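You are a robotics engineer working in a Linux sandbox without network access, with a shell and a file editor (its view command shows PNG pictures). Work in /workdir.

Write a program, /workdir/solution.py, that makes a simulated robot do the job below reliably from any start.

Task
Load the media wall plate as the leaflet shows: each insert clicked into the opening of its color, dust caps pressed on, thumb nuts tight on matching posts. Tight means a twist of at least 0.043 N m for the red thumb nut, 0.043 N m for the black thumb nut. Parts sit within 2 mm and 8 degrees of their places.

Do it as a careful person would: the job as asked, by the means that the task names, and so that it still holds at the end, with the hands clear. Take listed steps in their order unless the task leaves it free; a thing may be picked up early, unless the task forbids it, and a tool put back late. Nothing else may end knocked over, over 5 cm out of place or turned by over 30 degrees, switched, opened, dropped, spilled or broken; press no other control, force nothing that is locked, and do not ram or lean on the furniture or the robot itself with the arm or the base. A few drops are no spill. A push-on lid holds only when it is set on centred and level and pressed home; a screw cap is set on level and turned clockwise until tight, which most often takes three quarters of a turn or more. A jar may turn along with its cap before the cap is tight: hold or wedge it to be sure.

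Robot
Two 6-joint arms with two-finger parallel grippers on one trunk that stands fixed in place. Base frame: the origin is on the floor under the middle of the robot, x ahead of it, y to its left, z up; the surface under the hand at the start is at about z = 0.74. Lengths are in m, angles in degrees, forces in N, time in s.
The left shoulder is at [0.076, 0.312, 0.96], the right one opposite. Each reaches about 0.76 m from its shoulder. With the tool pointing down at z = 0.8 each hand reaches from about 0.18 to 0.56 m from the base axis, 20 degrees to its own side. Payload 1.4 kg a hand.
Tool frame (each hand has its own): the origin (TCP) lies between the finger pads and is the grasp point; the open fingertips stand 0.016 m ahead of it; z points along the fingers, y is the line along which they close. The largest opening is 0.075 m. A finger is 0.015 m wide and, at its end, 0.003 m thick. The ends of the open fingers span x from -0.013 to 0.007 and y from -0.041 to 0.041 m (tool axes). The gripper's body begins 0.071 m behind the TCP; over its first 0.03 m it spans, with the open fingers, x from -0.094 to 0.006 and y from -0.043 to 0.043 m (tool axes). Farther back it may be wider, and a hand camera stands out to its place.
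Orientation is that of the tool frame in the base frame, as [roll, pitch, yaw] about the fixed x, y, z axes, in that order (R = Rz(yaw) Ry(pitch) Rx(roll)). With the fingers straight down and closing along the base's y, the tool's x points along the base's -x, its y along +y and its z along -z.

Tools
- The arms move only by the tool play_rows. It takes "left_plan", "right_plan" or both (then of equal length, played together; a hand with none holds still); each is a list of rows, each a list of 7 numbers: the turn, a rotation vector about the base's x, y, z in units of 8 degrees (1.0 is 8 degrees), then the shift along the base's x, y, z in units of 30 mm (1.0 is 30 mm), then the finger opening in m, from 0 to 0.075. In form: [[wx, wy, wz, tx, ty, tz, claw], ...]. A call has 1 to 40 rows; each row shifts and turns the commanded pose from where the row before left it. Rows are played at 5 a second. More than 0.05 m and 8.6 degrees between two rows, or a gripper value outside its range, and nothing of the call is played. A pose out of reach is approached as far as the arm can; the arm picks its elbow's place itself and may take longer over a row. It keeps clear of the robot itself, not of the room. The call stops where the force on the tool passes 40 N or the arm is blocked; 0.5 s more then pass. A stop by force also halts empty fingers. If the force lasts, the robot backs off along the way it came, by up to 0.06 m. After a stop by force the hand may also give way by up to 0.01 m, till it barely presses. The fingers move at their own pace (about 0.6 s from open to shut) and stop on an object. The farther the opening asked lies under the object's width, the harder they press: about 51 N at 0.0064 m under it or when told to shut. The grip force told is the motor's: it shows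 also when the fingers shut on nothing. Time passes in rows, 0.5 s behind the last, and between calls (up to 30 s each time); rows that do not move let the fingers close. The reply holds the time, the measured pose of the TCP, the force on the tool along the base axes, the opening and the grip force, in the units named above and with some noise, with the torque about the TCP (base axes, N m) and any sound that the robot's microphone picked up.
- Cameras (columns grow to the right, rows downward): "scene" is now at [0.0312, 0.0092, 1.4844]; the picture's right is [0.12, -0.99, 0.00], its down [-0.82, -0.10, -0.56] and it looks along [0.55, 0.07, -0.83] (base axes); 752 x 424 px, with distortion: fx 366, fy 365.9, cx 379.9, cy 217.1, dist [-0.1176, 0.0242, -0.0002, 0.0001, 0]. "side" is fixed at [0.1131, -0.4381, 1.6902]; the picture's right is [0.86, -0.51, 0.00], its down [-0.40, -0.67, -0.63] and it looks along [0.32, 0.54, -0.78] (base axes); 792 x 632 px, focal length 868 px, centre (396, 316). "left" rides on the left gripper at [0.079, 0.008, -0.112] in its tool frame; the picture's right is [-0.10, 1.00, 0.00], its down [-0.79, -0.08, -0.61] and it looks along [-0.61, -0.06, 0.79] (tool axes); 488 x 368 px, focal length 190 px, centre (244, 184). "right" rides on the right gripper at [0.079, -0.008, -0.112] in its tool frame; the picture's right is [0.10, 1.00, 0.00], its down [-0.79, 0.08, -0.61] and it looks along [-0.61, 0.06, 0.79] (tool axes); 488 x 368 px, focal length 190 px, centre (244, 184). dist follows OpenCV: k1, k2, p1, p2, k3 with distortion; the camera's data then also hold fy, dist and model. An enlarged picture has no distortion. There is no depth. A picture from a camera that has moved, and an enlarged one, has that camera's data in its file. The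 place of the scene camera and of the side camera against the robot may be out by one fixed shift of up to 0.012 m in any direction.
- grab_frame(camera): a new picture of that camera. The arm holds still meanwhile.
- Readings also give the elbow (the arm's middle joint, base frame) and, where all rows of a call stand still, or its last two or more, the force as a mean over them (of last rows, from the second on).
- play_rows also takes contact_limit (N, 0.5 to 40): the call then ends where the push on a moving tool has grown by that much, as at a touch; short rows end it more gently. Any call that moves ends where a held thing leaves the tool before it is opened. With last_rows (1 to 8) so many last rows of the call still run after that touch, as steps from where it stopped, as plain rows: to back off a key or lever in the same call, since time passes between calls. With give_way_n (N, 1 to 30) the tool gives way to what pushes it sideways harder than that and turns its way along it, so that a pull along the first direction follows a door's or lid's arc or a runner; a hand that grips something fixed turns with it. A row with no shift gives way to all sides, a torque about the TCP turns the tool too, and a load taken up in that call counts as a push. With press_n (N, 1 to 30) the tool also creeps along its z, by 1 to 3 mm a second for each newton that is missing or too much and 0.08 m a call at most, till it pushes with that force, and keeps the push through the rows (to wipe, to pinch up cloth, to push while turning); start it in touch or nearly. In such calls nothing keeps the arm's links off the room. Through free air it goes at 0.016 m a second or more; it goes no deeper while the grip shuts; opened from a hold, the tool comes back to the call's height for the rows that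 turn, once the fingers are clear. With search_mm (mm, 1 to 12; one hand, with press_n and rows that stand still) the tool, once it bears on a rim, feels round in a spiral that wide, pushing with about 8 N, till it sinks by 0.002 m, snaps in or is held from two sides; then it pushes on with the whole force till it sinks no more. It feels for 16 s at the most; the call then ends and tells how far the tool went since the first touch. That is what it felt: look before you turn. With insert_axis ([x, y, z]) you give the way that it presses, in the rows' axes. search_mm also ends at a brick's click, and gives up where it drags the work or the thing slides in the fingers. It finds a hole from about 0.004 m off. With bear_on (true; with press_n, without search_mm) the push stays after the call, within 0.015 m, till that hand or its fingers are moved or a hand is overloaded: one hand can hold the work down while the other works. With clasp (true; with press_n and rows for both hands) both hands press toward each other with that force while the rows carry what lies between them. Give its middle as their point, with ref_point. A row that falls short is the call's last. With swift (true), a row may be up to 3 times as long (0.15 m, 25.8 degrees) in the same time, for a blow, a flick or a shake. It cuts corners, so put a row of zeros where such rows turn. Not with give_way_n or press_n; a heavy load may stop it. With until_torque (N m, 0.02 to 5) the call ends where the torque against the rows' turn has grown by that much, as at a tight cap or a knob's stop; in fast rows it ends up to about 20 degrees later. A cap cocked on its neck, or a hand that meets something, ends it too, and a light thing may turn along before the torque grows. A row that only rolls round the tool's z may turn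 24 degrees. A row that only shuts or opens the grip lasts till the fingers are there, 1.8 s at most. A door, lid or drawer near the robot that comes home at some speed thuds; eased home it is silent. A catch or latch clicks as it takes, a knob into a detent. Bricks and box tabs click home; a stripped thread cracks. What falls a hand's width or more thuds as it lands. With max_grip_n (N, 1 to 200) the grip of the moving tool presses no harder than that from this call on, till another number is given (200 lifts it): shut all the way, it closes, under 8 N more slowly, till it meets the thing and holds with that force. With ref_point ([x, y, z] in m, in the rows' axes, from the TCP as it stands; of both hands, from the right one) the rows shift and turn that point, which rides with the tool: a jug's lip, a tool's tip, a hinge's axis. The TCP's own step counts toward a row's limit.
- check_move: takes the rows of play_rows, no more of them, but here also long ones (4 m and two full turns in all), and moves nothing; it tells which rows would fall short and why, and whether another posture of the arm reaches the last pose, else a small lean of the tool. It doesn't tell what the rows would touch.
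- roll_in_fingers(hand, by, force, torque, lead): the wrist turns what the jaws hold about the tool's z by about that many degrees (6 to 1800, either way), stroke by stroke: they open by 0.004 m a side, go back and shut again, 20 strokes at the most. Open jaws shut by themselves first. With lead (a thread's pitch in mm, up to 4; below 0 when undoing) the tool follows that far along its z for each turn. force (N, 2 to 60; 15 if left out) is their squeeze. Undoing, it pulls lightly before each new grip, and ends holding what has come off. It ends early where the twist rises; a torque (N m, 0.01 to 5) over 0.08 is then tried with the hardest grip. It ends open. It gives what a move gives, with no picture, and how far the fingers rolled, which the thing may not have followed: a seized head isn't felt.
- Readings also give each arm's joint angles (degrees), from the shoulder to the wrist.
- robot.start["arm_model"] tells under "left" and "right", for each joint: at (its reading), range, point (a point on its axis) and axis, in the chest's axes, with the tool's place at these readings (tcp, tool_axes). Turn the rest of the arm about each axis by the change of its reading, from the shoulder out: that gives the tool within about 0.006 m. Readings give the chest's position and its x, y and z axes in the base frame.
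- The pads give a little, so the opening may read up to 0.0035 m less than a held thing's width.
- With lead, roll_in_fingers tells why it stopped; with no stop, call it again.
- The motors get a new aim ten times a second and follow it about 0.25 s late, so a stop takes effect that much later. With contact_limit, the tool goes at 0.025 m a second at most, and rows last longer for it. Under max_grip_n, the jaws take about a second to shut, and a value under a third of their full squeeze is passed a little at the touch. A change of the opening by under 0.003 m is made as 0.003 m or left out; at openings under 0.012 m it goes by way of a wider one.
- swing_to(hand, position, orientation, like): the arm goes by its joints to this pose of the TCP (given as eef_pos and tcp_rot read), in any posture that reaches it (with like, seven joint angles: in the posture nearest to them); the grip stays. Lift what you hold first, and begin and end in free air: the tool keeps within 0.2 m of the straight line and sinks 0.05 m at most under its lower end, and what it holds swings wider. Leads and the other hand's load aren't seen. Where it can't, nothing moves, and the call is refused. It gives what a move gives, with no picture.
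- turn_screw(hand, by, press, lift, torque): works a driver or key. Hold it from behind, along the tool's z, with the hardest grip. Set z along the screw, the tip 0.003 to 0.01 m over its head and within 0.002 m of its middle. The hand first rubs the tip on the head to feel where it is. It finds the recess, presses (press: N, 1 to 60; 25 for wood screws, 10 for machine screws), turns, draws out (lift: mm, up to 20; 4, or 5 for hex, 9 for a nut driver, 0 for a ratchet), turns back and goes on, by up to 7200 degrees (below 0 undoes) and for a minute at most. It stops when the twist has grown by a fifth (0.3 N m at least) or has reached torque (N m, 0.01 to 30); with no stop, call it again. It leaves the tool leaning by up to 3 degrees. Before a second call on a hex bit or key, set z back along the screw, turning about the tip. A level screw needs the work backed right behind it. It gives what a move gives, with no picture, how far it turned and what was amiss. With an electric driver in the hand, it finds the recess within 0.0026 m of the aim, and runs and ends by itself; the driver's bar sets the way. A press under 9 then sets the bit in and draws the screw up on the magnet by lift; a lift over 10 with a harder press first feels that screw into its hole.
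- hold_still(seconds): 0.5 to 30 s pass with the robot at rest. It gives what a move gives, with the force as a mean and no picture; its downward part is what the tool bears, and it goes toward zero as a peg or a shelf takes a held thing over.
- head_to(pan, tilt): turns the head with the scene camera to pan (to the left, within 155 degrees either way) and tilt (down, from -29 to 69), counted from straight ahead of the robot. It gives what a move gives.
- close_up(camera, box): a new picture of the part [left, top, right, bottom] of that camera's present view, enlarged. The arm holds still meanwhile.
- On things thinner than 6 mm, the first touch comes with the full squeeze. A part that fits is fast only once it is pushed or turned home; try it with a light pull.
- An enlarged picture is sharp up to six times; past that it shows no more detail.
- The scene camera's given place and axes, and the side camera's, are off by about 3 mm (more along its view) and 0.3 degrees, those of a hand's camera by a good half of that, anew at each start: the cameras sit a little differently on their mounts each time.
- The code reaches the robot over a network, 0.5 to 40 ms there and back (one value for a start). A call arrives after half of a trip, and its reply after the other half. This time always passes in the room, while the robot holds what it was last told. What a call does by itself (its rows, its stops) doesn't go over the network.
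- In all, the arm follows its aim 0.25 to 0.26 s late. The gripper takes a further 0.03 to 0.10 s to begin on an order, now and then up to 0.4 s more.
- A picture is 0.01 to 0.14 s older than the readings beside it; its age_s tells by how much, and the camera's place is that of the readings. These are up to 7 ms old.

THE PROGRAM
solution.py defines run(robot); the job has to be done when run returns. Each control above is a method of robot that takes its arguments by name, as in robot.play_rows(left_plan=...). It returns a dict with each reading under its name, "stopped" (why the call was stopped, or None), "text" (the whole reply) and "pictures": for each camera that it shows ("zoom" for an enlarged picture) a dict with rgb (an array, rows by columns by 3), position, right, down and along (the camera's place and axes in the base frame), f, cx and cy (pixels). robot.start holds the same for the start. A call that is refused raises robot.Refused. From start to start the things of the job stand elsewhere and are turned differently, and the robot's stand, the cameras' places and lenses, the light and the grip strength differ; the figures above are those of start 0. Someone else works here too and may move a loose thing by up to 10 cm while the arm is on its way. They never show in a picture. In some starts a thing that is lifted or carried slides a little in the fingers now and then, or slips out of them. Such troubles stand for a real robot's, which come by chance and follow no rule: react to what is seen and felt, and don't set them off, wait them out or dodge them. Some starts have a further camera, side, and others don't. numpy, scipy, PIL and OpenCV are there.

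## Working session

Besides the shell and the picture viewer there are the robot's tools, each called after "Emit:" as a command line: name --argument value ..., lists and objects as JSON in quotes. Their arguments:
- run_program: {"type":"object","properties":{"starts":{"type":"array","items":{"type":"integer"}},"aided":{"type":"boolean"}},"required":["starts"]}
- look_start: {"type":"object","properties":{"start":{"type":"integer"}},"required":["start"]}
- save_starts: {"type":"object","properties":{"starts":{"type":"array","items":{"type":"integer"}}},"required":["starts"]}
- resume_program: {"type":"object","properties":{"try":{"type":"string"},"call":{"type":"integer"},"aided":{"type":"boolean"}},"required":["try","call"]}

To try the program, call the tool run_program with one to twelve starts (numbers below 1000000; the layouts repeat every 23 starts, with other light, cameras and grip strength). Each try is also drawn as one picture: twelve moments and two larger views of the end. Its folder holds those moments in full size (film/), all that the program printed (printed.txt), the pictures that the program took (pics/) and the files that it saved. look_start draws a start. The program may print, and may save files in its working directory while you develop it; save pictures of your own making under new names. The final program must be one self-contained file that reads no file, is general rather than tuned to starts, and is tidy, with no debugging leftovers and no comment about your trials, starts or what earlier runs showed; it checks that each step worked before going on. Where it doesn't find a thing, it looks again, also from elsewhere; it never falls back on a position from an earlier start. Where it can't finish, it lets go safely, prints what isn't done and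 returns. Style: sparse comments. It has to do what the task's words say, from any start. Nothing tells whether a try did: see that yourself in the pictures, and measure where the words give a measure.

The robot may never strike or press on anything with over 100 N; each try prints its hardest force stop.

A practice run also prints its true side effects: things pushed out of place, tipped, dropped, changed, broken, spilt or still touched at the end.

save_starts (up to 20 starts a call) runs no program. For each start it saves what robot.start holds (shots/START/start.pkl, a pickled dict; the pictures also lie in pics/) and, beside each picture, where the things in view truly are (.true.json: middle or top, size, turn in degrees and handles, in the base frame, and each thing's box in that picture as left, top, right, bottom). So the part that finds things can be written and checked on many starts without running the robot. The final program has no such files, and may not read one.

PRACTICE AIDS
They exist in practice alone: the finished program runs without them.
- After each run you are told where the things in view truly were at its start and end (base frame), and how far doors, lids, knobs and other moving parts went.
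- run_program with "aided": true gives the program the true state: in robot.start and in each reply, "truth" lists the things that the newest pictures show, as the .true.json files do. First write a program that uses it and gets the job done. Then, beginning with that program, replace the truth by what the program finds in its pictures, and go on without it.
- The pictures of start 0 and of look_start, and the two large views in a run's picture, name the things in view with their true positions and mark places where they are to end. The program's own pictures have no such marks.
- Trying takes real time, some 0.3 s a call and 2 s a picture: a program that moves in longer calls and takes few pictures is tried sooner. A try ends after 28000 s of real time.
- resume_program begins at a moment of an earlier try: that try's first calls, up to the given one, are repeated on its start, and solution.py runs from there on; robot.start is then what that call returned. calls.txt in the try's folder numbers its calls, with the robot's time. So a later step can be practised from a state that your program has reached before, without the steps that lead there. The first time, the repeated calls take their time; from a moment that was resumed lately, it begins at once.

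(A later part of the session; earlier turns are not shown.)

```bash
cd /workdir && cat src/g_plan.py; cat dev/dbg.py; cat dev/edit.py
```

```text
# ---------------------------------------------------------------- planning

NEVER = 1e6
LEANS = {0: 0.0, -1: 0.1, 1: 0.1, -2: 0.4, 2: 0.4}
SPOTS = [(x, y) for x in (0.39, 0.32) for y in (0, -0.1, 0.1, -0.2, 0.2, -0.3, 0.3)]
LONGEST_LEVER = 0.08
Grasp = collections.namedtuple('Grasp', 'cost arm tool width spare exact')


def tool_pose(point, yaw, tilt):
    """The tool heading this way, its fingers tilted forward from straight down."""
    return pose(rot(Z, yaw) @ DOWN @ rot(Y, -tilt), point)


def lever(T):
    """How far the fingertips stand to the side of the wrist."""
    return np.linalg.norm(T[..., :2, :3] @ (PAD + [HAND_OFF, 0, HAND]), axis=-1)


def room(T, cloud, others):
    """For each tool pose, the least distance of the cloud from all things, in units of the margin that it needs."""
    points, margins = cloud
    placed = points @ T[:, :3, :3].transpose(0, 2, 1) + T[:, None, :3, 3]
    least = ((placed[..., 2] - TABLE) / margins).min(1)
    free = least > -1
    least[free] = np.minimum(least[free], (clearance(placed[free], others + [(TRUNK, np.eye(4))], 0.025) / margins).min(1))
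    return least


def strain(arm, T):
    """The cost of the arm's postures in these tool poses and a little above them."""
    _, reach, joint = arm.solve(np.array([T, raised(T, 0.04)]))
    reach, joint = reach.min(0), joint.min(0)
    cost = 0.4 * np.clip(1 - reach / 0.04, 0, 1) ** 2 + 0.5 * np.clip(1 - joint / 16, 0, 1) ** 2
    return np.where((reach > 0.008) & (joint > 4), cost, NEVER)


def crowding(free, least):
    return np.where(free > least, 0.6 / np.maximum(free, 0.5) ** 2, NEVER)


def purchase(model, G):
    """For tool poses in the model's frame: where the two fingers meet it, and the area (mm²) that they hold between them."""
    x, z = np.meshgrid(np.arange(-20, 9, 1.8), np.arange(17.7, -4, -1.8))
    depth = np.minimum(np.minimum(16.5 - z, 6.5 - x), 0.7 * (x - np.interp(-z, -FINGER[:, 0], FINGER[:, 1])))
    pad, depth = np.c_[x[depth > -1.3], 0 * x[depth > -1.3], z[depth > -1.3]] / 1000, depth[depth > -1.3]
    points = pad @ G[:, :3, :3].transpose(0, 2, 1) + G[:, None, :3, 3]
    low, high = np.ones(points.shape[:2]), -np.ones(points.shape[:2])
    for solid in model.solids:
        enter, leave = solid.pierced(points, G[:, None, :3, 1], -1, 1)
        low, high = np.where(leave > enter, np.minimum(low, enter), low), np.where(leave > enter, np.maximum(high, leave), high)
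    width = high.max(1) - low.min(1)
    area = (np.exp((high - low - width[:, None]) / 0.001) * (high > low) * (depth > 1)).sum(1) * 1.8 ** 2
    return low.min(1), high.max(1), area


class Planner:
    """Finds the cheapest way to bring a part to its seat, setting it down on the table to grip it anew where needed."""

    def __init__(self, world, arms, part):
        self.world, self.arms, self.part, self.others = world, arms, part, world.others(part)
        grips = part.grips()
        self.widths = [np.abs(axis) @ (part.model.high - part.model.low) for axis, _, _ in grips]
        self.grasps = [np.array([pose(rot(axis, a) @ np.c_[np.roll(axis, 2) * axis.sum(), axis, np.roll(axis, 1)], point) @ pose(None, -pad)
                                 for a in range(0, 360, 10)]) for axis, point, pad in grips]
        spots = sorted(SPOTS, key=lambda s: -clearance(np.array([[*s, TABLE + 0.005]]), self.others, 0.045)[0])
        self.spots = spots[:3] + [s for s in spots[3:] if clearance(np.array([[*s, TABLE + 0.005]]), self.others, 0.05)[0] > 0.045]
        self.stages = np.array([part.resting(R, *spot, TABLE) for spot in self.spots for rest in part.rests for R in part.turns(rest, 30)])
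        self.to_go, self.holding = self.values()

    def costs(self, poses, grasps, width, spare=0.005, slope=0.1, fine=True, least=1.0):
        """The cost of each grasp, by arm, pose of the part, spin that leaves the part the same, and grasp."""
        T = poses[:, None, None] @ self.part.spins[:, None] @ grasps
        cost = np.full((len(self.arms), *T.shape[:3]), NEVER)
        level = (np.abs(T[..., 2, 1]) < slope) & (T[..., 2, 2] < -0.3)
        T = T[level]
        postures = np.array([strain(arm, T) for arm in self.arms])
        reached, free = postures.min(0) < NEVER, np.zeros(len(T))
        free[reached] = room(T[reached], hand_points(round(1000 * width), round(1000 * (width + 2 * spare)), fine), self.others)
        cost[:, level] = postures + crowding(free, least) + 0.3 * np.abs(T[:, 2, 1])
        return cost

    def seat_costs(self, grasps, width, least):
        seat = self.world.seat(self.part)
        reach = lever(seat @ grasps)
        pressing = 0 if self.part.is_nut else 2 * np.minimum(reach, LONGEST_LEVER) + 0.6 * (reach > LONGEST_LEVER)
        return self.costs(seat[None], grasps, width, 0.004, 0.25, least=least)[:, 0] + pressing

    def values(self):
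        """The cost still to come for the part lying in each staging pose, and for the part held in each grasp."""
        ways = list(zip(self.grasps, self.widths))
        seat = np.stack([self.seat_costs(*way, 1.0).min(1) for way in ways], 1)
        take = np.stack([self.costs(self.stages, *way, fine=False).min(2) for way in ways], 2)
        leave = np.min([np.roll(take, k, -1) + cost for k, cost in LEANS.items()], axis=0)
        holding = seat
        for _ in range(4):
            to_go = 1 + (take + holding[:, None]).min((0, 2, 3))
            holding = np.minimum(seat, (leave + to_go[:, None, None]).min(1))
        return to_go, holding

    def doubt(self, tools, shunned):
        """What speaks against these tool poses: a part that the camera can't see, or a likeness to ones that failed."""
        eyes = tools[..., :3, :3] @ EYE + tools[..., :3, 3] + 0.03 * Z
        cost = 0.6 * ~in_sight(eyes.reshape(-1, 3), self.part.middle(), self.others).reshape(eyes.shape[:-1])
        return cost + sum(within(np.linalg.norm(tools[..., :3, :3] - T[:3, :3], axis=(-2, -1)), 0, 0.2, 0.3) for T in shunned)

    def grasp(self, shunned=()):
        """The best way to take the part squarely where it lies."""
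        part, found = self.part, []
        for (spare, extra), (i, grasps) in itertools.product(((0.005, 0), (0.003, 0.4)), enumerate(self.grasps)):
            cost = self.costs(part.pose[None], grasps, self.widths[i], spare, 0.7)[:, 0] + self.holding[:, None, i]
            cost += self.doubt(part.pose @ part.spins[:, None] @ grasps, shunned) + extra
            arm, spin, a = np.unravel_index(cost.argmin(), cost.shape)
            found.append(Grasp(cost.min(), self.arms[arm], part.spins[spin] @ grasps[a], self.widths[i], spare, True))
        best = min(found, key=lambda g: g.cost)
        return best if best.cost < NEVER else None

    def pinch(self, rng, shunned=(), count=30000):
        """Any hold that gets the part out of a tight corner."""
        part, model, spare = self.part, self.part.model, 0.003
        i = rng.integers(len(model.spot), size=count)
        y = model.spot_normal[i] + rng.normal(0, 0.2, (count, 3)) * rng.random((count, 1))
        z = np.cross(y, np.cross(-part.pose[2, :3] + rng.normal(0, 0.5, (count, 3)), y))
        R = np.stack([np.cross(y, z), y, z], -1)
        G = np.tile(np.eye(4), (count, 1, 1))
        G[:, :3, :3] = R / np.linalg.norm(R, axis=1, keepdims=True)
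        G[:, :3, 3] = model.spot[i] + rng.normal(0, 0.001, (count, 3)) - G[:, :3, :3] @ PAD
        T = part.pose @ G
        G = G[(np.min([strain(arm, T) for arm in self.arms], 0) < NEVER) & (np.abs(T[:, 2, 1]) < 0.5) & (T[:, 2, 2] < -0.5)][:6000]
        low, high, area = purchase(model, G)
        G[:, :3, 3] += G[:, :3, 1] * (low + high)[:, None] / 2
        G, widths, area = G[area > 0.5], np.round(1000 * (high - low))[area > 0.5], area[area > 0.5]
        if not len(G):
            return None
        T, free = part.pose @ G, np.zeros(len(G))
        for width in set(widths):
            free[widths == width] = room(T[widths == width], hand_points(width, width + 2000 * spare), self.others)
        cost = np.array([strain(arm, T) for arm in self.arms]) + crowding(free, -2) + 3 * np.maximum(1 - free, 0) + 4 / np.sqrt(area) + self.doubt(T, shunned) + (widths < 8)
        arm, k = np.unravel_index(cost.argmin(), cost.shape)
        self.pinched = area[k], free[k]  #dbg
        return Grasp(cost.min(), self.arms[arm], G[k], widths[k] / 1000, spare, False) if cost.min() < NEVER else None

    def destination(self, arm, held, width, may_seat):
        """Where to bring the part that sits so in the tool frame: its pose, and whether that is its seat."""
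        part, n, grasp = self.part, self.arms.index(arm), inv(held)
        cost = self.seat_costs(grasp[None], width, 0.2)[n, :, 0] + NEVER * (not may_seat)
        best = cost.min() - 0.5, self.world.seat(part) @ part.spins[cost.argmin()], True
        for k, extra in LEANS.items():
            lean = pose(rot(grasp[:3, 1], 10 * k), part.model.middle) @ pose(None, -part.model.middle)
            cost = self.costs(self.stages, (lean @ grasp)[None], width, slope=0.55, fine=False, least=-0.3)[n, ..., 0]
            cost += extra + np.minimum(self.to_go, 20)[:, None]
            stage, spin = np.unravel_index(cost.argmin(), cost.shape)
            if cost.min() < best[0]:
                T = self.stages[stage] @ part.spins[spin] @ lean
                best = cost.min(), part.resting(T[:3, :3], *part.middle(T)[:2], TABLE), False
        if best[0] < NEVER / 2:
            return best[1:]
        R = (arm.tool() @ held)[:3, :3]
        anyhow = np.array([part.resting(rot(Z, yaw) @ R, *spot, TABLE) for spot in self.spots for yaw in range(0, 360, 30)])
        return anyhow[(strain(arm, anyhow @ grasp) + np.linalg.norm(anyhow[:, :3, :3] - R, axis=(1, 2)) / 10).argmin()], False

import pickle, time, traceback
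np.set_printoptions(precision=1, suppress=True, linewidth=220)
OUT = open('out.txt', 'w'); COUNT = [0]; SHOTS = []
def say(*a): print(*a, file=OUT, flush=True)
def show(view, items, name, others=()):
    im = np.ascontiguousarray(view.rgb[..., ::-1]).copy()
    for model, T in items:
        for p in view.outline(model, T, others)[1]: cv2.circle(im, tuple(np.round(p * 8).astype(int)), 5, (0, 255, 0), -1, cv2.LINE_AA, 3)
    COUNT[0] += 1; cv2.putText(im, str(COUNT[0]), (3, 22), 0, 0.8, (0, 255, 255), 2); cv2.imwrite(f'v{COUNT[0]:03d}_{name}.jpg', im); OUT.write(f'#{COUNT[0]}')
    pickle.dump((cv2.imencode('.png', view.rgb)[1], view.f, view.centre, view.camera, view.white, [T for _, T in items], [T for _, T in others], state()), open(f'v{COUNT[0]:03d}.pkl', 'wb'))
JOB = []; CAP = 5000; STIR_LOOK = False
def state():
    w = JOB[0].world
    return dict(holder=w.holder, boards=list(w.boards), leaflet=w.leaflet, poses=[p.pose for p in w.parts], seated=[p.seated for p in w.parts], truth=TRUTH.get('last'), shift=TRUTH.get('shift'),
                arms=[(a.q, a.tool(), a.gap, a.part and w.parts.index(a.part), a.held) for a in JOB[0].arms])
def check_time(r):
    if r['t'] > CAP: raise RuntimeError('time cap')
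    return r['t']
def extra(r):
    return [l[:150] for l in map(str.strip, r['text'].split('\n')) if l and 'stops so far' not in l[:14] and not l.startswith(('left', 'right', 'chest', 'head', 't:', 'truth', 'stops so far')) and not (l.startswith('played') and 'stop' not in l and 'short' not in l)]
def desc(T):
    R = T[:3, :3]; yaw = np.degrees(np.arctan2(-R[0, 1], R[1, 1])); d = rot(Z, -yaw) @ R[:, 2]
    return '%d/%d/%d' % (round(yaw), round(np.degrees(np.arctan2(d[0], -d[2]))), round(np.degrees(np.arcsin(R[2, 1]))))
TRUTH = {}
def fresh_truth(job, camera='scene'):
    if 'truth' not in job.robot.start and not TRUTH.get('on'): return []
    return job.robot.grab_frame(camera=camera).get('truth', [])
def versus_truth(job, part, T, truth=None):
    ts = [t for t in (truth if truth is not None else TRUTH.get('last', [])) if t['name'] == part.name]
    if not ts or 'shift' not in TRUTH: return ''
    c = part.middle(T) - TRUTH['shift']; t = min(ts, key=lambda t: np.linalg.norm(c - t['centre']))
    return 'err %s tilt %.0f/%.0f' % (1000 * (c - t['centre']), between(T[:3, 2], Z), t['tilt'])
def truth_of(job, part):
    ts = [t for t in TRUTH.get('last', []) if t['name'] == part.name]
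    if not ts or 'shift' not in TRUTH: return ''
    c = part.middle(job.world.seat(part)) - TRUTH['shift']; t = min(ts, key=lambda t: np.linalg.norm(c - t['centre']))
    return 'true %s tilt %.0f' % (1000 * (t['centre'] - c) @ job.world.holder[:3, :3], t['tilt'])
def log_survey(job):
    w = job.world; truth = fresh_truth(job); hs = [t for t in truth if 'holder' in t['name']]
    if hs: TRUTH['shift'] = w.holder[:3, 3] - [*hs[0]['centre'][:2], .78]
    say('survey holder', 1000 * w.holder[:3, 3], 'boards', *[1000 * b[:2, 3] for b in w.boards], 'leaflet', w.leaflet is not None)
    for p in w.parts:
        e = '' if p.pose is None else versus_truth(job, p, p.pose, truth)
        if not p.seated and (p.pose is None or COUNT[0] == 0): say('    ', p.name, p.pose is not None and ('%s tilt %.0f' % (np.round(1000 * p.middle()), between(p.pose[:3, 2], Z)), e))
ONLY = None
def skip(job, part): return ONLY is not None and job.world.parts.index(part) not in ONLY
_zoom = zoom
def zoom(robot, *a):
    class Spy:
        def close_up(self, **k):
            r = robot.close_up(**k)
            if 'truth' in r: TRUTH['last'] = r['truth']
            return r
    return _zoom(Spy(), *a)
_run = run
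def run(robot):
    t0 = time.time()
    try: _run(robot)
    except Exception: say(traceback.format_exc()); print(traceback.format_exc()[-300:])
    say('END', 'real %.0f' % (time.time() - t0), 'cpu %.0f' % time.process_time())
def edit(p, *pairs):
    s = open(p).read()
    for a, b in pairs:
        if isinstance(a, tuple):
            i = s.index(a[0]); j = s.index(a[1], i + 1) if a[1] else len(s); s = s[:i] + b + s[j:]
        else:
            assert s.count(a) == 1, (p, a, s.count(a)); s = s.replace(a, b)
    open(p, 'w').write(s)
```

```bash
cd /workdir && sed -n 1,290p src/h_job.py
```

```text
# ---------------------------------------------------------------- the job

TILES = [(x, y, 0.75) for x in (0.58, 0.36) for y in (0.35, 0.03, -0.29)]
CALIBRATION = (((-0.08, 0.1, 0.16), -70, 10), ((-0.04, 0.05, 0.12), -20, 25), ((-0.08, 0, 0.13), 15, 20),
               ((-0.15, 0.03, 0.09), -10, 50), ((-0.03, 0.2, 0.11), -45, 25))
PUSHES = (9, 12, 15, 18, 21, 24, 28, 32, 37)
NUT_OPENING = 0.033
SETBACKS = (0.0006, 0, 0.0017, -0.0008, 0.0006, 0)


def across(T):
    """The way up from a grasp that keeps the part between the fingers."""
    return unit(Z - T[2, 1] * T[:3, 1])


class Job:
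    def __init__(self, robot):
        self.robot, self.world, self.rng = robot, World(), np.random.default_rng(0)
        self.arms = [Arm(robot, hand) for hand in HANDS]
        self.lens, self.scene_camera, self.tiles = None, None, []
        JOB.append(self)  #dbg

    # ------------------------------------------------------------ moving

    def travel(self, arm, T):
        """Move up, across and down to T, no higher than need be."""
        for other in self.arms:
            if other is not arm:
                self.park(other)
        arm.parked, others = False, self.world.others(arm.part)
        points, margins = hand_points(round(1000 * arm.gap), round(1000 * max(arm.gap, arm.claw)))
        if arm.part:
            points = np.vstack([points, apply(arm.held, arm.part.model.at[::6])])
        cloud = points, np.r_[margins, np.zeros(len(points) - len(margins))] + 0.008

        def above(S, floor):
            return raised(S, max(0, floor - apply(S, points)[:, 2].min()))

        home = tool_pose((0.35, 0.25 * arm.side, 0.92), 0, 10)
        for floor, via in ((0, []), (0.775, []), (0.8, []), (0.835, []), (0.87, []), (0.87, [home])):
            stops, path = [arm.joints(above(S, floor)) for S in (arm.tool(), *via, T)], []
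            for a, b in zip(stops, stops[1:]):
                steps = np.linspace(0, np.pi, 3 + int(np.abs(b - a).max() / 5))
                path += [above(arm.tool(a + (b - a) * (1 - np.cos(s)) / 2), floor) for s in steps]
            if room(np.array(path), cloud, others).min() > 1:
                break
        if path[0][2, 3] > arm.tool()[2, 3] + 0.002:
            arm.line(path[0], 0.02, still=0)
        if not arm.in_step:
            arm.swing(arm.q)
        arm.follow(arm.joints(path[1:]))
        if path[-1][2, 3] > T[2, 3] + 0.002:
            arm.line(T, 0.02)
        if np.abs(arm.q - arm.joints(T)).max() > 4:
            arm.in_step = False
            say('short', arm.q, arm.joints(T))  #dbg
            raise Trouble('the arm fell short')

    def park(self, arm):
        if not arm.parked:
            T = tool_pose((0.2, 0.47 * arm.side, 0.97), 50 * arm.side, 0)
            arm.claw = OPEN
            if self.world.holder is not None:
                self.travel(arm, T)
            arm.swing(arm.joints(T))
            arm.parked = True

    # ------------------------------------------------------------ seeing

    def scene(self, point, width, white=(255, 255, 255)):
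        return View(zoom(self.robot, 'scene', self.lens, camera_of(self.lens), point, width), self.scene_camera, white)

    def survey(self):
        """Find the holder, the boards, the leaflet and all loose parts with the head's camera."""
        world = self.world
        for arm in self.arms:
            self.park(arm)
        if self.lens is None:
            self.robot.head_to(pan=0, tilt=55)
            self.lens = self.robot.grab_frame(camera='scene')['pictures']['scene']
            self.scene_camera = camera_of(self.lens)
        overview = self.scene((0.62, 0.03, 0.76), 1.15)
        found = world.scan(overview, world.holder_model, PLATE_TOP, (0.45, 0.6), 1)
        if not found:
            raise Trouble('the wall plate was not found')
        T, close = found[0], self.scene(found[0][:3, 3], 0.32)
        for reach in (10, 4):
            T = fit([close], world.holder_model, T, spread_of((0.3, 0.3, 3), 15 if world.holder is None else np.array([9, 9, 0.3])), (), reach)
        white = world.white(close, T)
        if world.holder is None:
            overview.camera = self.scene_camera = raised(self.scene_camera, PLATE_TOP - T[2, 3])
        world.move_holder(pose(rot(Z, np.degrees(np.arctan2(T[1, 0], T[0, 0]))), (*T[:2, 3], PLATE_TOP)))
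        self.tiles = [self.scene(point, 0.4, white) for point in TILES]
        world.boards = [fit(self.tiles, world.board_model, T, spread_of((0.1, 0.1, 2), np.array([4, 4, 0.5])), (), 6)
                        for T in world.scan(overview, world.board_model, BOARD_TOP, (0.45, 0.6), 2)]
        world.leaflet = next(iter(world.scan(overview, world.leaflet_model, TABLE, (0.72,), 1)), world.leaflet)
        world.find_parts(self.tiles, [part for part in world.parts if not part.seated])
        log_survey(self)  #dbg

    def calibrate(self, arm):
        """Learn the arm's errors from how its camera sees the plate."""
        world, sightings, whites = self.world, [], []
        for offset, yaw, tilt in CALIBRATION:
            point = world.holder[:3, 3]
            T = tool_pose(point + np.array(offset) * [1, arm.side, 1], yaw * arm.side, tilt)
            poses = np.array([shifted(T, np.array([-0.6, 0.8 * arm.side, 0]) * back) for back in np.arange(0, 0.25, 0.01)])
            self.travel(arm, poses[np.maximum(strain(arm, poses), 0.1).argmin()])
            if not sightings:
                arm.find_fingers()
            view = arm.look(point, 0.29)
            score, T = locate(view, world.holder_model, world.holder, 100, spread_of(5, 20), arm.body(), (-4, 0, 4), (0.9, 0.95, 1, 1.05, 1.1))
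            say('cal', arm.hand, round(score, 2), gap_of(world.holder, T))  #dbg
            if score > 0.45:
                sightings.append((arm.q, world.holder @ inv(T) @ view.camera))
                whites.append(world.white(view, T))
                arm.calibrate(sightings)
        if len(sightings) < 3:
            raise Trouble(f'the {arm.hand} camera did not find the plate')
        arm.white = np.median(whites, axis=0)
        say('   offsets', arm.offsets, arm.base * 1000, 'residual', arm.residual, 'white', arm.white)  #dbg

    def vantage(self, arm, point, like=None):
        """Bring the hand's camera to where it has a clear view of a point and what is round it. Tells whether it could."""
        T = np.array([tool_pose(point, yaw, tilt) @ pose(None, (0.004, 0, -back))
                      for yaw in range(-180, 180, 15) for tilt in range(-30, 45, 10) for back in (0.05, 0.07, 0.09)])
        T = T[strain(arm, T) < NEVER]
        points, margins = hand_points(75, 75)
        T = T[room(T, (points, margins + 0.012), self.world.others()) > 1]
        if not len(T):
            return False
        eyes = T[:, :3, :3] @ EYE + T[:, :3, 3]
        sight = eyes - point
        distance = np.linalg.norm(sight, axis=1)
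        ring = point + 0.012 * np.array([0 * X, X, Y, -X, -Y])
        cost = strain(arm, T) + 2 * np.mean([~in_sight(eyes, p, self.world.fixtures()) for p in ring], axis=0)
        cost += ((np.degrees(np.arcsin(sight[:, 2] / distance)) - 52) / 30) ** 2 + 5 * distance + 0.15 * self.rng.random(len(T))
        if like is not None:
            cost += 0.25 * np.linalg.norm(T[:, :3, :3] - like[:3, :3], axis=(1, 2))
        arm.claw = OPEN
        self.travel(arm, T[cost.argmin()])
        return True

    def registered(self, arm, point):
        """A wide view from the hand, its camera put right by the holder or else a board that it shows."""
        view, world, anchored = arm.look(point, 0.22), self.world, False
        for i, (model, T) in enumerate([(world.holder_model, world.holder)] + [(world.board_model, T) for T in world.boards]):
            others = [o for o in world.others() if o[1] is not T] + arm.body()
            if len(view.outline(model, T, others)[0]) > 0.12 * len(model.at):
                origin = pose(None, point)
                group = Group([(model, T)], origin)
                spread = spread_of((0.1, 0.1, 2), np.array([4, 4, 0.5])) if anchored else spread_of((0.7, 0.7, 2), 4)
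                score, seen = locate(view, group, origin, 0.012 * view.scale(point), spread, others)
                say('   register', i, round(score, 2), gap_of(origin, seen)); show(view, [(group, seen)], 'register', others)  #dbg
                if score < 0.3:
                    raise Trouble('things are not where they stood')
                if anchored:
                    world.boards[i - 1] = seen @ inv(origin) @ T
                else:
                    view.camera, anchored = origin @ inv(seen) @ view.camera, True
        return view

    def inspect(self, arm, part, like=None):
        """See from close by how the part lies."""
        world, point, evidence = self.world, part.middle(), 0
        if self.vantage(arm, point, like):
            wide = self.registered(arm, point)
            view = arm.look(point, 0.1)
            view.camera = wide.camera
            found = world.recognise(view, part, point, arm.body(), slack=0.004)
            show(view, [(part.model, T) for _, T in found[:1]], 'inspect', world.others(part) + arm.body())  #dbg
            evidence, T = found[0] if found else (0, None)
            if evidence < 25:
                view, (evidence, T) = wide, world.search([wide], part, arm.body())
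            say('   inspect', [round(e) for e, _ in found[:5]], round(evidence), T is not None and gap_of(part.pose, T), T is not None and versus_truth(self, part, T))  #dbg
        if evidence < 25:
            part.not_at.append(point)
            raise Trouble('it is not where it was seen')
        part.odds = np.clip(part.odds, -50, 50) * round(T[:3, 2] @ part.pose[:3, 2])
        part.weigh_ends(view, T, world.others(part) + arm.body())
        if not part.is_insert: say('   odds %.0f' % part.odds)  #dbg
        part.pose = world.settled(part, part.likelier(T))
        part.last_seen = part.middle()

    def find(self, part):
        """Look for a part with the head's camera, then with the hands' cameras behind and beside things."""
        world, part.odds = self.world, 0.0
        self.survey()
        hideouts = [apply(T, (x, 0.075, -0.004)) for T in world.boards for x in (-0.055, 0.055)]
        hideouts += [apply(world.holder, p) for p in ((-0.06, 0.1, -0.03), (0.06, 0.1, -0.03), (0.125, 0, -0.03), (-0.125, 0, -0.03), (0, 0, 0.01))]
        kin = [p.middle() for p in world.parts if p.pose is not None and (p.is_nut or p.has_rods) == (part.is_nut or part.has_rods) and not p.seated]
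        near = np.mean(kin or hideouts, axis=0) if part.last_seen is None else part.last_seen
        for point in sorted(hideouts + [near], key=lambda p: np.linalg.norm(p - near)):
            arm = self.nearer(point)
            if part.pose is None and self.vantage(arm, point):
                evidence, T = world.search([self.registered(arm, point)], part, arm.body())
                say('   sweep', 1000 * point, round(evidence))  #dbg
                part.pose = world.settled(part, T) if evidence > 30 else None
        if part.pose is None:
            part.not_at = []
            raise Trouble('it was not found')

    def nearer(self, point):
        return self.arms[int(point[1] < 0)]

    def sight(self, arm, part, T, reach, spread, others=()):
        """The part's pose as the hand's camera sees it. Its distance, which a picture tells poorly, is trusted only in part."""
        middle, others = part.middle(T), [*others, *arm.body()]
        view = arm.look(middle, 2.7 * (part.model.radius + reach))
        found = [locate(view, part.model, T, r * view.scale(middle), spread, others) for r in (reach, reach / 4)]
        evidence, score, seen = max(((view.evidence(part.model, H, others), s, H) for s, H in found), key=lambda f: f[0])
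        part.weigh_ends(view, seen, others)
        ray = unit(part.middle(seen) - view.eye)
        say('   sight', round(score, 2), round(evidence), '' if part.is_insert else 'odds %.0f' % part.odds, gap_of(pose(arm.tool()[:3, :3], middle), pose(seen[:3, :3] @ T[:3, :3].T @ arm.tool()[:3, :3], part.middle(seen))), 'depth %.1f' % (1000 * (part.middle(seen) - middle) @ ray)); show(view, [(part.model, seen)], 'sight', others)  #dbg
        if score < 0.22 or score < 0.33 and evidence < 15:
            raise Trouble('it is not where it should be')
        return shifted(seen, -(0.3 if part.is_insert else 0.6) * ((part.middle(seen) - middle) @ ray) * ray)

    def sight_held(self, arm, others=()):
        part, tool = arm.part, arm.tool()
        axes = np.kron(np.eye(2), tool[:3, :3])
        spread = axes @ spread_of((0.7, 2, 0.7), np.array([2, 1, 2])) @ axes.T
        arm.held = inv(tool) @ self.sight(arm, part, tool @ arm.held, 0.006, spread, others)

    def sight_holder(self, arm, T, point, reach=0.005):
        """The holder's pose as the hand's camera sees it, T being the expected one."""
        world, origin = self.world, pose(None, point)
        seated = [(p.model, T @ inv(world.holder) @ p.pose) for p in world.parts if p.seated]
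        group = Group([(world.holder_model, T), *seated], origin)
        others = arm.body() + ([(arm.part.model, arm.tool() @ arm.held)] if arm.part else [])
        view = arm.look(point - 0.01 * Z, 0.19)
        score, seen = locate(view, group, origin, reach * view.scale(point), spread_of(0.7, 2), others)
        say('   holder', round(score, 2), gap_of(origin, seen)); show(view, [(group, seen)], 'holder', others)  #dbg
        if score < 0.35:
            raise Trouble('the plate is not where it stood')
        return seen @ inv(origin) @ T

    # ------------------------------------------------------------ taking and leaving

    def take(self, part, grasp):
        arm, G, T = grasp.arm, grasp.tool, part.pose
        up, others = across(T @ G), self.world.others(part)
        arm.claw = min(OPEN, grasp.width + 2 * grasp.spare + 0.001)
        self.travel(arm, shifted(T @ G, 0.03 * up))
        for height, reach in ((0.014, 0.01), (0.003, 0.005), (0, 0.003)):
            camera = arm.tool() @ arm.mount
            if in_sight(apply(T, part.model.spot), camera[:3, 3], others).mean() > 0.3:
                seen = self.sight(arm, part, T, reach, spread_of((0.7, 0.7, 2), 3), others)
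            else:
                seen = camera @ inv(self.registered(arm, part.middle()).camera) @ part.pose
            others, T = [(model, shifted(S, part.middle(seen) - part.middle(T))) for model, S in others], seen
            goal = shifted(T @ G, height * up)
            if height:
                arm.line(goal, 0.005, learn=height > 0.01)
            arm.settle(goal, apply(goal, PAD), 0.0008, 0.002 if height else 0.0008, 2, 2)
        miss = gap_of(T @ G @ pose(None, PAD), arm.tool() @ pose(None, PAD))
        arm.grip(0, 15 if not (part.is_insert and grasp.exact) else 200 if grasp.width < 0.025 else 25)
        say('   gripped', miss, 'gap %.1f of %.1f' % (1000 * arm.gap, 1000 * grasp.width), arm.force)  #dbg
        if arm.gap < 0.4 * grasp.width:
            raise Trouble('the fingers missed it')
        arm.part, arm.clicked = part, False
        arm.held = pose(None, PAD) @ twist(np.r_[np.radians(-miss[:3]), -miss[3:] / 1000] * [0, 1, 0, 1, 0, 1]) @ pose(None, -PAD) @ inv(G)

    def lift(self, arm, height=0.03):
        arm.line(raised(arm.tool(), height), 0.007, learn=False)

    def release(self, arm):
        part, arm.part = arm.part, None
        part.pose = self.world.seat(part) if part.seated else arm.tool() @ arm.held
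        part.last_seen = part.middle()
        arm.grip(arm.gap + 0.011)
        arm.line(shifted(arm.tool(), 0.035 * across(arm.tool())), 0.008, learn=False)

    def put_down(self, arm, T):
        goal = T @ inv(arm.held)
        self.travel(arm, raised(goal, 0.02))
        arm.line(raised(goal, -0.002), 0.005, learn=False)
        say('   put', gap_of(goal, arm.tool()), arm.force)  #dbg
        self.release(arm)

    # ------------------------------------------------------------ mounting

    def align(self, arm, holder, place, height, within, setback):
        """Bring the held part over its place on the holder, so that the shoulder lowers it to this height dead on."""
        part = arm.part
        tip = -height * Z if part.is_insert else 0 * Z
        offset = height * Z - setback * arm.skid((holder @ place)[:3, 3])
        for turn in range(7):
            goal = shifted(holder @ place, offset)
```

```bash
cd /workdir && sed -n 290,530p src/h_job.py
```

```text
            goal = shifted(holder @ place, offset)
            point = apply(goal, tip)
            up = (0.003 + 2 * within) * arm.arc(point)
            if turn == 0:
                arm.line(shifted(goal, up + 0.001 * Z) @ inv(arm.held), 0.005, learn=False)
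            arm.settle(shifted(goal, up) @ inv(arm.held), point + up, 0.8 * within, 0.002, 1.5)
            arm.brace(point)
            holder = self.sight_holder(arm, holder, point)
            if turn < 2:
                self.sight_held(arm, self.on_holder(holder))
            error = apply(arm.tool() @ arm.held, tip) - apply(shifted(holder @ place, offset), tip)
            miss = np.linalg.norm(error - error[2] * arm.arc(point))
            say('   align', 1000 * (error - error[2] * arm.arc(point)), 'over %.1f' % (1000 * error[2]), gap_of(holder @ place, arm.tool() @ arm.held)[:3], arm.force, truth_of(self, arm.part))  #dbg
            if miss < within * (1 + 0.2 * turn) and abs(error[2] - up[2]) < 0.0035:
                break
        return holder, error[2]

    def on_holder(self, holder):
        world = self.world
        return [(world.holder_model, holder)] + [(p.model, holder @ inv(world.holder) @ p.pose) for p in world.parts if p.seated]

    def height_over(self, arm, holder, place):
        """How far the held part stands over its seat, and the holder's pose."""
        holder = self.sight_holder(arm, holder, (holder @ place)[:3, 3])
        self.sight_held(arm, self.on_holder(holder))
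        say('   over seat', gap_of(holder @ place, arm.tool() @ arm.held), arm.force, truth_of(self, arm.part))  #dbg
        return (inv(holder @ place) @ arm.tool() @ arm.held)[2, 3], holder

    def lower(self, arm, holder, place, height, enough, within, setback):
        """Lower the held part past the height at which it meets an edge. Gives its height over the seat, and the holder's pose."""
        part = arm.part
        holder, over = self.align(arm, holder, place, height, within, setback)
        arm.sink(over + 0.004, (arm.tool() @ arm.held)[:3, 3])
        over, holder = self.height_over(arm, holder, place)
        if over < enough - 0.001:
            return over, holder
        arm.stir(apply(arm.tool() @ arm.held, -height * part.is_insert * Z), 0.3 if part.is_cap else 0.5, over - enough + 0.002)
        return self.height_over(arm, holder, place)

    def set_in(self, arm, seat):
        """Set the held part in as far as it goes without force."""
        part, holder = arm.part, self.world.holder
        place, tip = inv(holder) @ seat, max(part.rim, -part.model.low[2])
        self.travel(arm, raised(seat, tip + 0.03) @ inv(arm.held))
        part.last_seen = part.middle(seat)
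        holder, over = self.sight_holder(arm, holder, seat[:3, 3], 0.012), 1
        for setback in SETBACKS:
            say('   attempt', 1000 * setback, round(arm.reply['t']))  #dbg
            if part.has_rods and over > tip - 0.004:
                over, holder = self.lower(arm, holder, place, tip - 0.002, tip - 0.001, 0.0012, 0)
            if not part.has_rods or part.entered < over < tip - 0.002:
                over, holder = self.lower(arm, holder, place, part.rim - 0.0005, part.entered, 0.0005, setback)
            if over < part.entered:
                return holder, place
            self.lift(arm, 0.004)
        raise Trouble('it did not go in')

    def can_press(self, arm):
        """Whether the wrist can bear a push in this grip, and the fingertips stay off the plate."""
        lowest = apply(inv(arm.held), hand_model(round(1000 * arm.gap)).points)[:, 2].min()
        say('   can press: lever %.0f lowest %.1f' % (1000 * lever(arm.tool()), 1000 * lowest))  #dbg
        return lever(arm.tool()) < LONGEST_LEVER + 0.01 and (arm.part.is_cap or lowest > 0.001)

    def press(self, arm, holder, place):
        """Push the held part down, harder each time, till it clicks. Gives its height over the seat."""
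        part, q = arm.part, arm.q
        rest, point = q + arm.lag.mean(0), part.middle(arm.tool() @ arm.held)
        arm.grip(0, 200 if part.is_insert else 20)
        for i, force in enumerate(PUSHES):
            if arm.clicked or not arm.in_step:
                break
            low, top = (rest + arm.load(q, point, rot(Z, 140 * i) @ X * (i > 1) - f * Z) for f in (4, force))
            with contextlib.suppress(Trouble):
                arm.play([low, (low + top) / 2, top, top, low, low], swift=True)
            say('   push', force, arm.clicked, gap_of(holder @ place, arm.tool() @ arm.held), arm.force)  #dbg
        arm.play([arm.q] * 2)
        part.presses += 1
        over = self.height_over(arm, holder, place)[0]
        part.seated = over < 0.003 if arm.clicked else over < 0.0005 and part.presses > 3
        return over

    def strokes(self, part):
        """The arm and the tool poses of the widest clockwise sweep round a nut on its post."""
        centre, others, found = apply(self.world.seat(part), 0.01 * Z), self.world.others(part), []
        for arm, tilt in itertools.product(self.arms, (25, 30, 35, 40, 45)):
            T = np.array([tool_pose(centre, yaw, tilt) @ pose(None, -PAD + [-0.002, 0, 0.0015]) for yaw in range(150, -151, -5)])
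            good = (strain(arm, T) < 0.35) & (room(T, hand_points(15, 32), others) > 1.3)
            for free, run in itertools.groupby(range(len(T)), good.__getitem__):
                run = list(run)
                if free and len(run) > 5:
                    spare = max(len(run) - 23, 0) // 2
                    found.append((min(len(run), 23) - 0.1 * tilt, arm, T[run[spare:len(run) - spare]]))
        if not found:
            raise Trouble('there is no room to turn it')
        return max(found, key=lambda f: f[0])[1:]

    def nut_height(self, arm, part, holder, place):
        """How far the nut stands over its seat, and the holder's pose."""
        holder = self.sight_holder(arm, holder, (holder @ place)[:3, 3])
        seat, others = holder @ place, self.on_holder(holder) + arm.body()
        view = arm.look(part.middle(seat), 0.06)
        fits = [fit([view], part.model, raised(seat, h), spread_of(0.7, np.array([0.4, 0.4, 2])), others, 10) for h in (0, 0.002, 0.004, 0.006)]
        evidence, T = max(((view.evidence(part.model, T, others), T) for T in fits), key=lambda f: f[0])
        say('   nut', round(evidence), gap_of(seat, T), truth_of(self, part)); show(view, [(part.model, T)], 'nut', others)  #dbg
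        if evidence < 15:
            raise Trouble('it is not on its post')
        return (inv(seat) @ T)[2, 3], holder

    def stroke(self, arm, tools, axis, squeeze):
        """Grip the nut, turn it and swing back open. Gives the twist at the end, or None if the fingers came off."""
        arm.settle(tools[0], apply(tools[0], PAD), 0.001, 0.0012, 3, 2)
        arm.grip(0, squeeze)
        if arm.gap < 0.01:
            raise Trouble('the fingers missed it')
        path, torque = arm.joints(tools), None
        with contextlib.suppress(Trouble):
            arm.follow([q + arm.load(q, axis, -1.5 * Z) for q in path[1:]], learn=False)
            torque = arm.torque[2]
        say('   stroke', squeeze, torque, 'lever %.2f' % np.cross(arm.tool()[:3, 3] - axis, arm.force)[2], 'gap %.1f' % (1000 * arm.gap), arm.force, gap_of(arm.tool(path[-1]) @ pose(None, PAD), arm.tool() @ pose(None, PAD)), round(arm.reply['t']))  #dbg
        arm.claw = NUT_OPENING
        arm.play([arm.aim, arm.q])
        if arm.in_step:
            arm.follow(path[-2::-1], still=0, learn=False)
        else:
            self.lift(arm)
            self.travel(arm, tools[0])
        return torque

    def screw(self, part):
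        """Turn a nut that sits on its post, stroke by stroke, till it is down and the fingers slip on it."""
        world = self.world
        arm, tools = self.strokes(part)
        place, holder, twists, tight = inv(world.holder) @ world.seat(part), world.holder, [], 0
        say('   strokes', arm.hand, desc(tools[0]), desc(tools[-1]))  #dbg
        tools, heights = inv(holder) @ tools, []
        arm.claw = NUT_OPENING
        self.travel(arm, raised(holder @ tools[0], 0.03))
        holder = self.sight_holder(arm, holder, (holder @ place)[:3, 3], 0.012)
        arm.line(holder @ tools[0], 0.008)
        for stroke in range(1500 // len(tools)):
            if stroke % 4 == 0 or tight >= 2:
                over, holder = self.nut_height(arm, part, holder, place)
                heights.append(over)
                if tight >= 2 and over < 0.0012:
                    part.seated, part.pose = True, world.seat(part)
                    break
                if len(heights) > 4 and over > max(heights[-5] - 0.001, 0.002):
                    raise Trouble('it does not run on its thread')
            squeeze = 30 if over < 0.002 else 18 if stroke > 1 else 10
            torque = self.stroke(arm, holder @ tools, (holder @ place)[:3, 3], squeeze)
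            twists += [torque] * (torque is not None)
            tight = tight + 1 if squeeze == 30 and (torque is None or torque > min(np.median(twists[:12]), 0.07) + 0.07) else 0
        self.lift(arm, 0.04)

    def choose(self, planner, shunned):
        grasp = planner.grasp(shunned) if len(shunned) < 3 else None
        return grasp or planner.pinch(self.rng, shunned)

    def step(self, part, shunned):
        """Bring the part one move nearer to being mounted."""
        world = self.world
        if part.pose is None:
            self.find(part)
        planner = Planner(world, self.arms, part)
        grasp = planner.grasp(shunned)
        if grasp:
            self.inspect(grasp.arm, part, part.pose @ grasp.tool)
        else:
            self.inspect(self.nearer(part.middle()), part)
        started = world.started(part)
        if started and part.is_nut:
            return self.screw(part)
        grasp = self.choose(planner, shunned)
        if grasp is None:
            raise Trouble('the fingers cannot get at it')
        arm = grasp.arm
        say('   grasp', arm.hand, desc(part.pose @ grasp.tool), 'w %.1f spare %.0f cost %.2f' % (1000 * grasp.width, 1000 * grasp.spare, grasp.cost), 'exact' if grasp.exact else planner.pinched, 'started' * started)  #dbg
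        shunned.append(part.pose @ grasp.tool)
        self.take(part, grasp._replace(tool=raised(grasp.tool, 0.001 * started)))
        if started and grasp.exact:
            holder = self.sight_holder(arm, world.holder, part.middle(), 0.01)
            if self.press(arm, holder, inv(world.holder) @ world.seat(part)) < 0.003:
                return self.release(arm)
        self.lift(arm)
        self.sight_held(arm)
        arm.held = part.likelier(arm.held)
        shunned.clear()
        T, is_seat = planner.destination(arm, arm.held, arm.gap, grasp.exact)
        say('   to', desc(T @ inv(arm.held)), 1000 * part.middle(T), is_seat)  #dbg
        if not is_seat:
            return self.put_down(arm, T)
        holder, place = self.set_in(arm, T)
        if not part.is_nut and (arm.clicked or self.can_press(arm)) and self.press(arm, holder, place) > part.entered:
            raise Trouble('it did not go in')
        self.release(arm)

    def recover(self):
        """After trouble: leave what is held on the table, and get the hands clear."""
        for arm in self.arms:
            try:
                if arm.part and arm.gap > 0.003 and not arm.clicked:
                    self.lift(arm)
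                    self.put_down(arm, Planner(self.world, self.arms, arm.part).destination(arm, arm.held, arm.gap, False)[0])
                elif not arm.parked:
                    if arm.part and arm.clicked:
                        arm.part.seated = True
                    arm.part = None
                    arm.grip(max(arm.claw, arm.gap + 0.011))
                    self.lift(arm, 0.04)
            except Trouble:
                arm.part = None

    def mount(self, part):
        shunned, troubles = [], 0
        for _ in range(20):
            say(part.name, round(check_time(self.robot.hold_still(seconds=0.5))))  #dbg
            try:
                self.step(part, shunned)
            except Trouble as trouble:
                say('   TROUBLE', trouble)  #dbg
                troubles += 1
                self.recover()
                part.pose = self.world.seat(part) if part.seated else None
            if part.seated or troubles > 6:
                return


def run(robot):
    job = Job(robot)
    job.survey()
    for arm in job.arms:
        job.calibrate(arm)
    for part in job.world.parts:
        if skip(job, part): continue  #dbg
        if part.home[0] is None or part.home[0].seated:
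            job.mount(part)
    for arm in job.arms:
        job.park(arm)
    print('not done:', [part.name for part in job.world.parts if not part.seated])
```

```bash
cd /workdir && cp -r src src_ctx6
ls runs | tail -14; for s in 3 8; do echo "== $s"; grep -E "stroke|nut |TROUBLE" runs/022_start$s/out.txt | cut -c1-170 | tail -42; done; tail -30 runs/022_start3/calls.txt | cut -c1-150
```

```text
021_start5
021_start6
022_start0
022_start1
022_start10
022_start11
022_start2
022_start3
022_start4
022_start5
022_start6
022_start7
022_start8
022_start9
== 3
#150   stroke 10 0.02 lever 0.01 gap 14.3 [-4.2 -0.7  1.9] [-0.8  0.4 -0.3  1.7  0.5  0.7] 736
   stroke 10 0.02 lever 0.01 gap 14.8 [-4.3 -1.7  2.9] [-0.3  0.5 -0.1  1.5  0.5  0.2] 751
   stroke 18 0.07 lever 0.01 gap 14.3 [-3.6 -2.3  1.4] [-0.5  0.2 -0.6  1.   0.4  0.7] 766
   stroke 18 0.02 lever 0.01 gap 14.3 [-3.7 -1.8  2.6] [-0.2  0.2 -0.6  0.6  0.8  0.1] 781
#151   nut 80 [-0.2 -0.   0.1 -0.4  0.1  4.9] true [-0.1 -1.1  5.1] tilt 0
#152   stroke 18 0.03 lever 0.01 gap 15.1 [-2.8 -2.1  2.9] [-0.3  0.2 -0.1  0.8  0.5 -1.3] 797
   stroke 18 0.06 lever 0.01 gap 14.0 [-3.2 -1.5  2.6] [-0.2  0.3 -0.5  0.3  0.7 -1.1] 813
   stroke 18 0.01 lever 0.02 gap 14.8 [-5.3 -2.1  2.5] [-0.2  0.4 -0.4  1.9  0.7 -1.4] 828
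   stroke 18 0.0 lever 0.01 gap 14.0 [-3.6 -2.1  2.8] [ 0.1  0.3 -0.2  0.6  0.9 -1.2] 843
#153   nut 15 [-0.1  0.   0.   0.   0.1  0. ] true [-0.1 -1.1  4.1] tilt 0
#154   TROUBLE it is not on its post
black thumb nut 853
   strokes right 85/30/0 -25/30/0
#159   nut 89 [ 0.3 -0.  -0.1 -0.4 -0.2  3.7] true [-0.  -0.   4.1] tilt 0
#160   stroke 10 0.03 lever 0.01 gap 15.1 [-2.3 -1.7  1.7] [-0.7  0.1 -0.4  1.   0.8 -0.4] 888
   stroke 10 0.06 lever 0.01 gap 14.3 [-3.2 -2.7  2.3] [-0.4  0.4 -0.5  0.2  0.8 -0.8] 904
   stroke 18 0.06 lever 0.01 gap 14.8 [-4.9 -1.8  1.3] [-0.   0.6 -0.6  1.   0.6 -1.4] 919
   stroke 18 0.04 lever 0.01 gap 14.6 [-3.1 -2.1  1.3] [-0.4  0.5 -0.7  0.8  0.8 -0.5] 934
#161   nut 11 [ 0.3 -0.   0.  -0.  -0.2 -0.2] true [-0.  -0.   3.1] tilt 0
#162   TROUBLE it is not on its post
black thumb nut 944
   strokes right 85/30/0 -25/30/0
#167   nut 92 [ 0.2 -0.   0.  -0.2 -0.2  2.5] true [-0.  -0.   3.1] tilt 0
#168   stroke 10 0.06 lever 0.00 gap 14.6 [-1.7 -2.6 -0.3] [-0.3  0.2 -0.6 -0.2 -1.1  2.2] 978
   stroke 10 0.06 lever -0.01 gap 15.1 [-3.2 -2.8  1.1] [-0.3 -0.2 -0.2 -1.5 -0.9  3.7] 993
   stroke 18 0.03 lever -0.00 gap 14.0 [-2.8 -2.7  0.8] [-0.   0.1 -0.6 -1.1 -0.8  2.1] 1007
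   TROUBLE the fingers missed it
black thumb nut 1021
   strokes right 85/30/0 -25/30/0
#173   nut 44 [ 0.1  0.  -0.  -0.  -0.6  0.5] true [-0.  -0.   2.1] tilt 0
#174   stroke 30 0.11 lever 0.01 gap 14.3 [-2.3 -1.8 -0.8] [-0.5  0.4 -0.3  2.2  0.6  3.3] 1064
   stroke 30 0.02 lever 0.01 gap 14.0 [-3.1 -1.7 -0.2] [-0.3  0.6 -0.4  3.4  0.6  1.7] 1078
   stroke 30 0.07 lever 0.01 gap 14.6 [-4.1 -1.6 -0.3] [-0.2  0.7 -0.7  3.3  0.6  2.6] 1093
   stroke 30 0.06 lever 0.01 gap 13.7 [-2.9 -1.   0. ] [-0.2  0.9 -0.7  2.   0.5  0.3] 1108
#175   nut 14 [ 0.3  0.1  0.   0.  -0.5  0.2] true [-0.  -0.   0.1] tilt 0
#176   TROUBLE it is not on its post
black thumb nut 1118
   strokes right 85/30/0 -25/30/0
#181   nut 91 [ 0.2 -0.   0.  -0.1 -0.3  0.5] true [0.  0.  0.1] tilt 0
#182   stroke 30 0.2 lever -0.00 gap 14.6 [-2.4 -3.8  1.2] [-0.3 -0.2 -0.8 -1.7 -1.   2. ] 1167
   stroke 30 None lever -0.01 gap 0.0 [-0.1 -1.4  0.4] [-21.1  -2.2 -34.1  -8.7   9.4   1.7] 1179
#183   nut 77 [ 0.  -0.   0.1 -0.1 -0.1  0.2] true [0.  0.  0.1] tilt 0
== 8
   stroke 18 0.07 lever 0.01 gap 14.3 [-1.7 -0.6 -0.8] [-0.6  0.5 -0.9  2.   2.8  0.2] 835
   stroke 18 0.03 lever 0.01 gap 14.9 [-0.8  0.9  1. ] [-0.9  0.7 -1.   3.3  2.4  0.4] 850
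#158   nut -6 [ 0.1 -0.4  0.  -0.6 -0.   4. ] true [-0.4 -0.   4.1] tilt 0
#159   TROUBLE it is not on its post
black thumb nut 861
   strokes left 25/40/0 -85/40/0
#164   nut 84 [ 0.1 -0.1 -0.  -0.3  0.2  4. ] true [-0.4 -0.   4.1] tilt 0
#165   stroke 10 0.02 lever 0.01 gap 14.3 [-2.6 -0.5 -0.8] [-0.8  0.5 -0.4  2.9  2.8  0.2] 896
   stroke 10 0.07 lever 0.02 gap 14.9 [-2.8  0.5  1. ] [-0.2  0.5 -0.7  1.6  2.  -1.2] 911
   stroke 18 0.04 lever 0.01 gap 13.9 [-2.5  0.3  0.7] [-0.3  0.6 -0.6  2.4  2.1  0.3] 925
   stroke 18 0.04 lever 0.01 gap 14.9 [-0.8  0.4 -0.4] [-0.5  0.6 -0.7  4.   2.7  0.1] 940
#166   nut 0 [ 0.1 -0.4 -0.1 -0.7 -0.1  1.2] true [-0.4 -0.   3.1] tilt 0
#167   TROUBLE it is not on its post
black thumb nut 951
   strokes left 25/40/0 -85/40/0
#172   nut 80 [ 0.  -0.3  0.  -0.2  0.1  2.8] true [-0.4 -0.   3.1] tilt 0
#173   stroke 10 0.04 lever 0.00 gap 14.6 [-1.4 -1.2 -0.1] [-0.6  0.5 -0.6  1.7  2.8  0. ] 986
   stroke 10 0.02 lever 0.01 gap 14.9 [-2.8  0.5 -0.5] [-0.6  0.6 -0.6  2.9  2.7  1.6] 1001
   stroke 18 0.03 lever 0.01 gap 14.9 [-1.9 -0.2  0.4] [-0.8  0.8 -0.8  3.3  2.7 -0.1] 1016
   stroke 18 0.02 lever 0.01 gap 14.3 [-2.4  0.3 -0.7] [-1.1  0.5 -0.6  4.   3.2  2.3] 1032
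#174   nut 1 [-0.1  0.2  0.   0.2  0.   1.2] true [-0.4 -0.   1.1] tilt 0
#175   TROUBLE it is not on its post
black thumb nut 1042
   strokes left 25/40/0 -85/40/0
#180   nut 71 [ 0.  -0.3 -0.  -0.2  0.1  1.6] true [-0.4 -0.   1.1] tilt 0
#181   stroke 30 0.03 lever 0.01 gap 14.6 [-2.5 -0.7  1.6] [-0.6  0.4 -0.8  2.5  2.8  0.6] 1076
   stroke 30 0.04 lever 0.01 gap 13.9 [-2.  -0.6  0.9] [-0.4  0.2 -0.5  1.7  2.8  0. ] 1091
   stroke 30 0.07 lever 0.02 gap 14.6 [-2.5  1.1  0. ] [-0.4  0.2 -0.6  2.6  2.6  0.8] 1106
   stroke 30 0.07 lever 0.00 gap 14.3 [-1.  -0.3 -0.8] [-0.4  0.1 -0.5  1.4  3.   1.2] 1120
#182   nut 1 [-0.1 -0.4 -0.  -0.7 -0.   0.3] true [-0.4 -0.   0.1] tilt 0
#183   TROUBLE it is not on its post
black thumb nut 1131
   TROUBLE it is not where it was seen
black thumb nut 1156
   strokes left 25/40/0 -85/40/0
#191   nut 79 [ 0.1 -0.4 -0.1 -0.7  0.   0.2] true [-0.4 -0.   0.1] tilt 0
#192   stroke 30 0.09 lever 0.01 gap 14.3 [-2.4 -0.8 -0.4] [-0.6  0.3 -0.6  2.2  2.5  1.4] 1188
   stroke 30 0.15 lever 0.01 gap 14.3 [-2.2 -0.4 -0.5] [-0.8  0.6 -0.9  4.3  2.1  1. ] 1203
   stroke 30 0.02 lever 0.01 gap 14.3 [-2.   0.2  0. ] [-0.2  0.  -0.4  0.3  1.5  2.4] 1218
   stroke 30 0.03 lever 0.00 gap 14.3 [-1.4 -0.4  0.2] [-0.9 -0.2 -0.2 -0.2  2.3  1.8] 1232
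#193   nut 1 [ 0.2 -0.   0.   0.2 -0.   0.3] true [-0.4 -0.   0.1] tilt 0
#194   TROUBLE it is not on its post
787 1149.2 s play_rows
788 1149.9 s swing_to
789 1150.8 s play_rows
790 1156.8 s play_rows
791 1156.8 s close_up
792 1158.8 s play_rows
793 1158.8 s close_up
794 1159.2 s close_up
795 1160.3 s play_rows
796 1161.6 s play_rows
797 1166.7 s play_rows
798 1167.8 s play_rows
799 1172.7 s play_rows
800 1173.7 s play_rows
801 1174.6 s play_rows
802 1175.9 s play_rows
803 1179.2 s play_rows
804 1180.3 s play_rows
805 1182.2 s play_rows
806 1182.9 s play_rows
807 1183.7 s swing_to
808 1184.6 s play_rows
809 1188.7 s play_rows
810 1189.8 s play_rows
811 1189.8 s close_up
812 1190.2 s close_up
813 1192.4 s play_rows
814 1198.4 s play_rows
815 1199.1 s swing_to
816 1200.0 s play_rows
```

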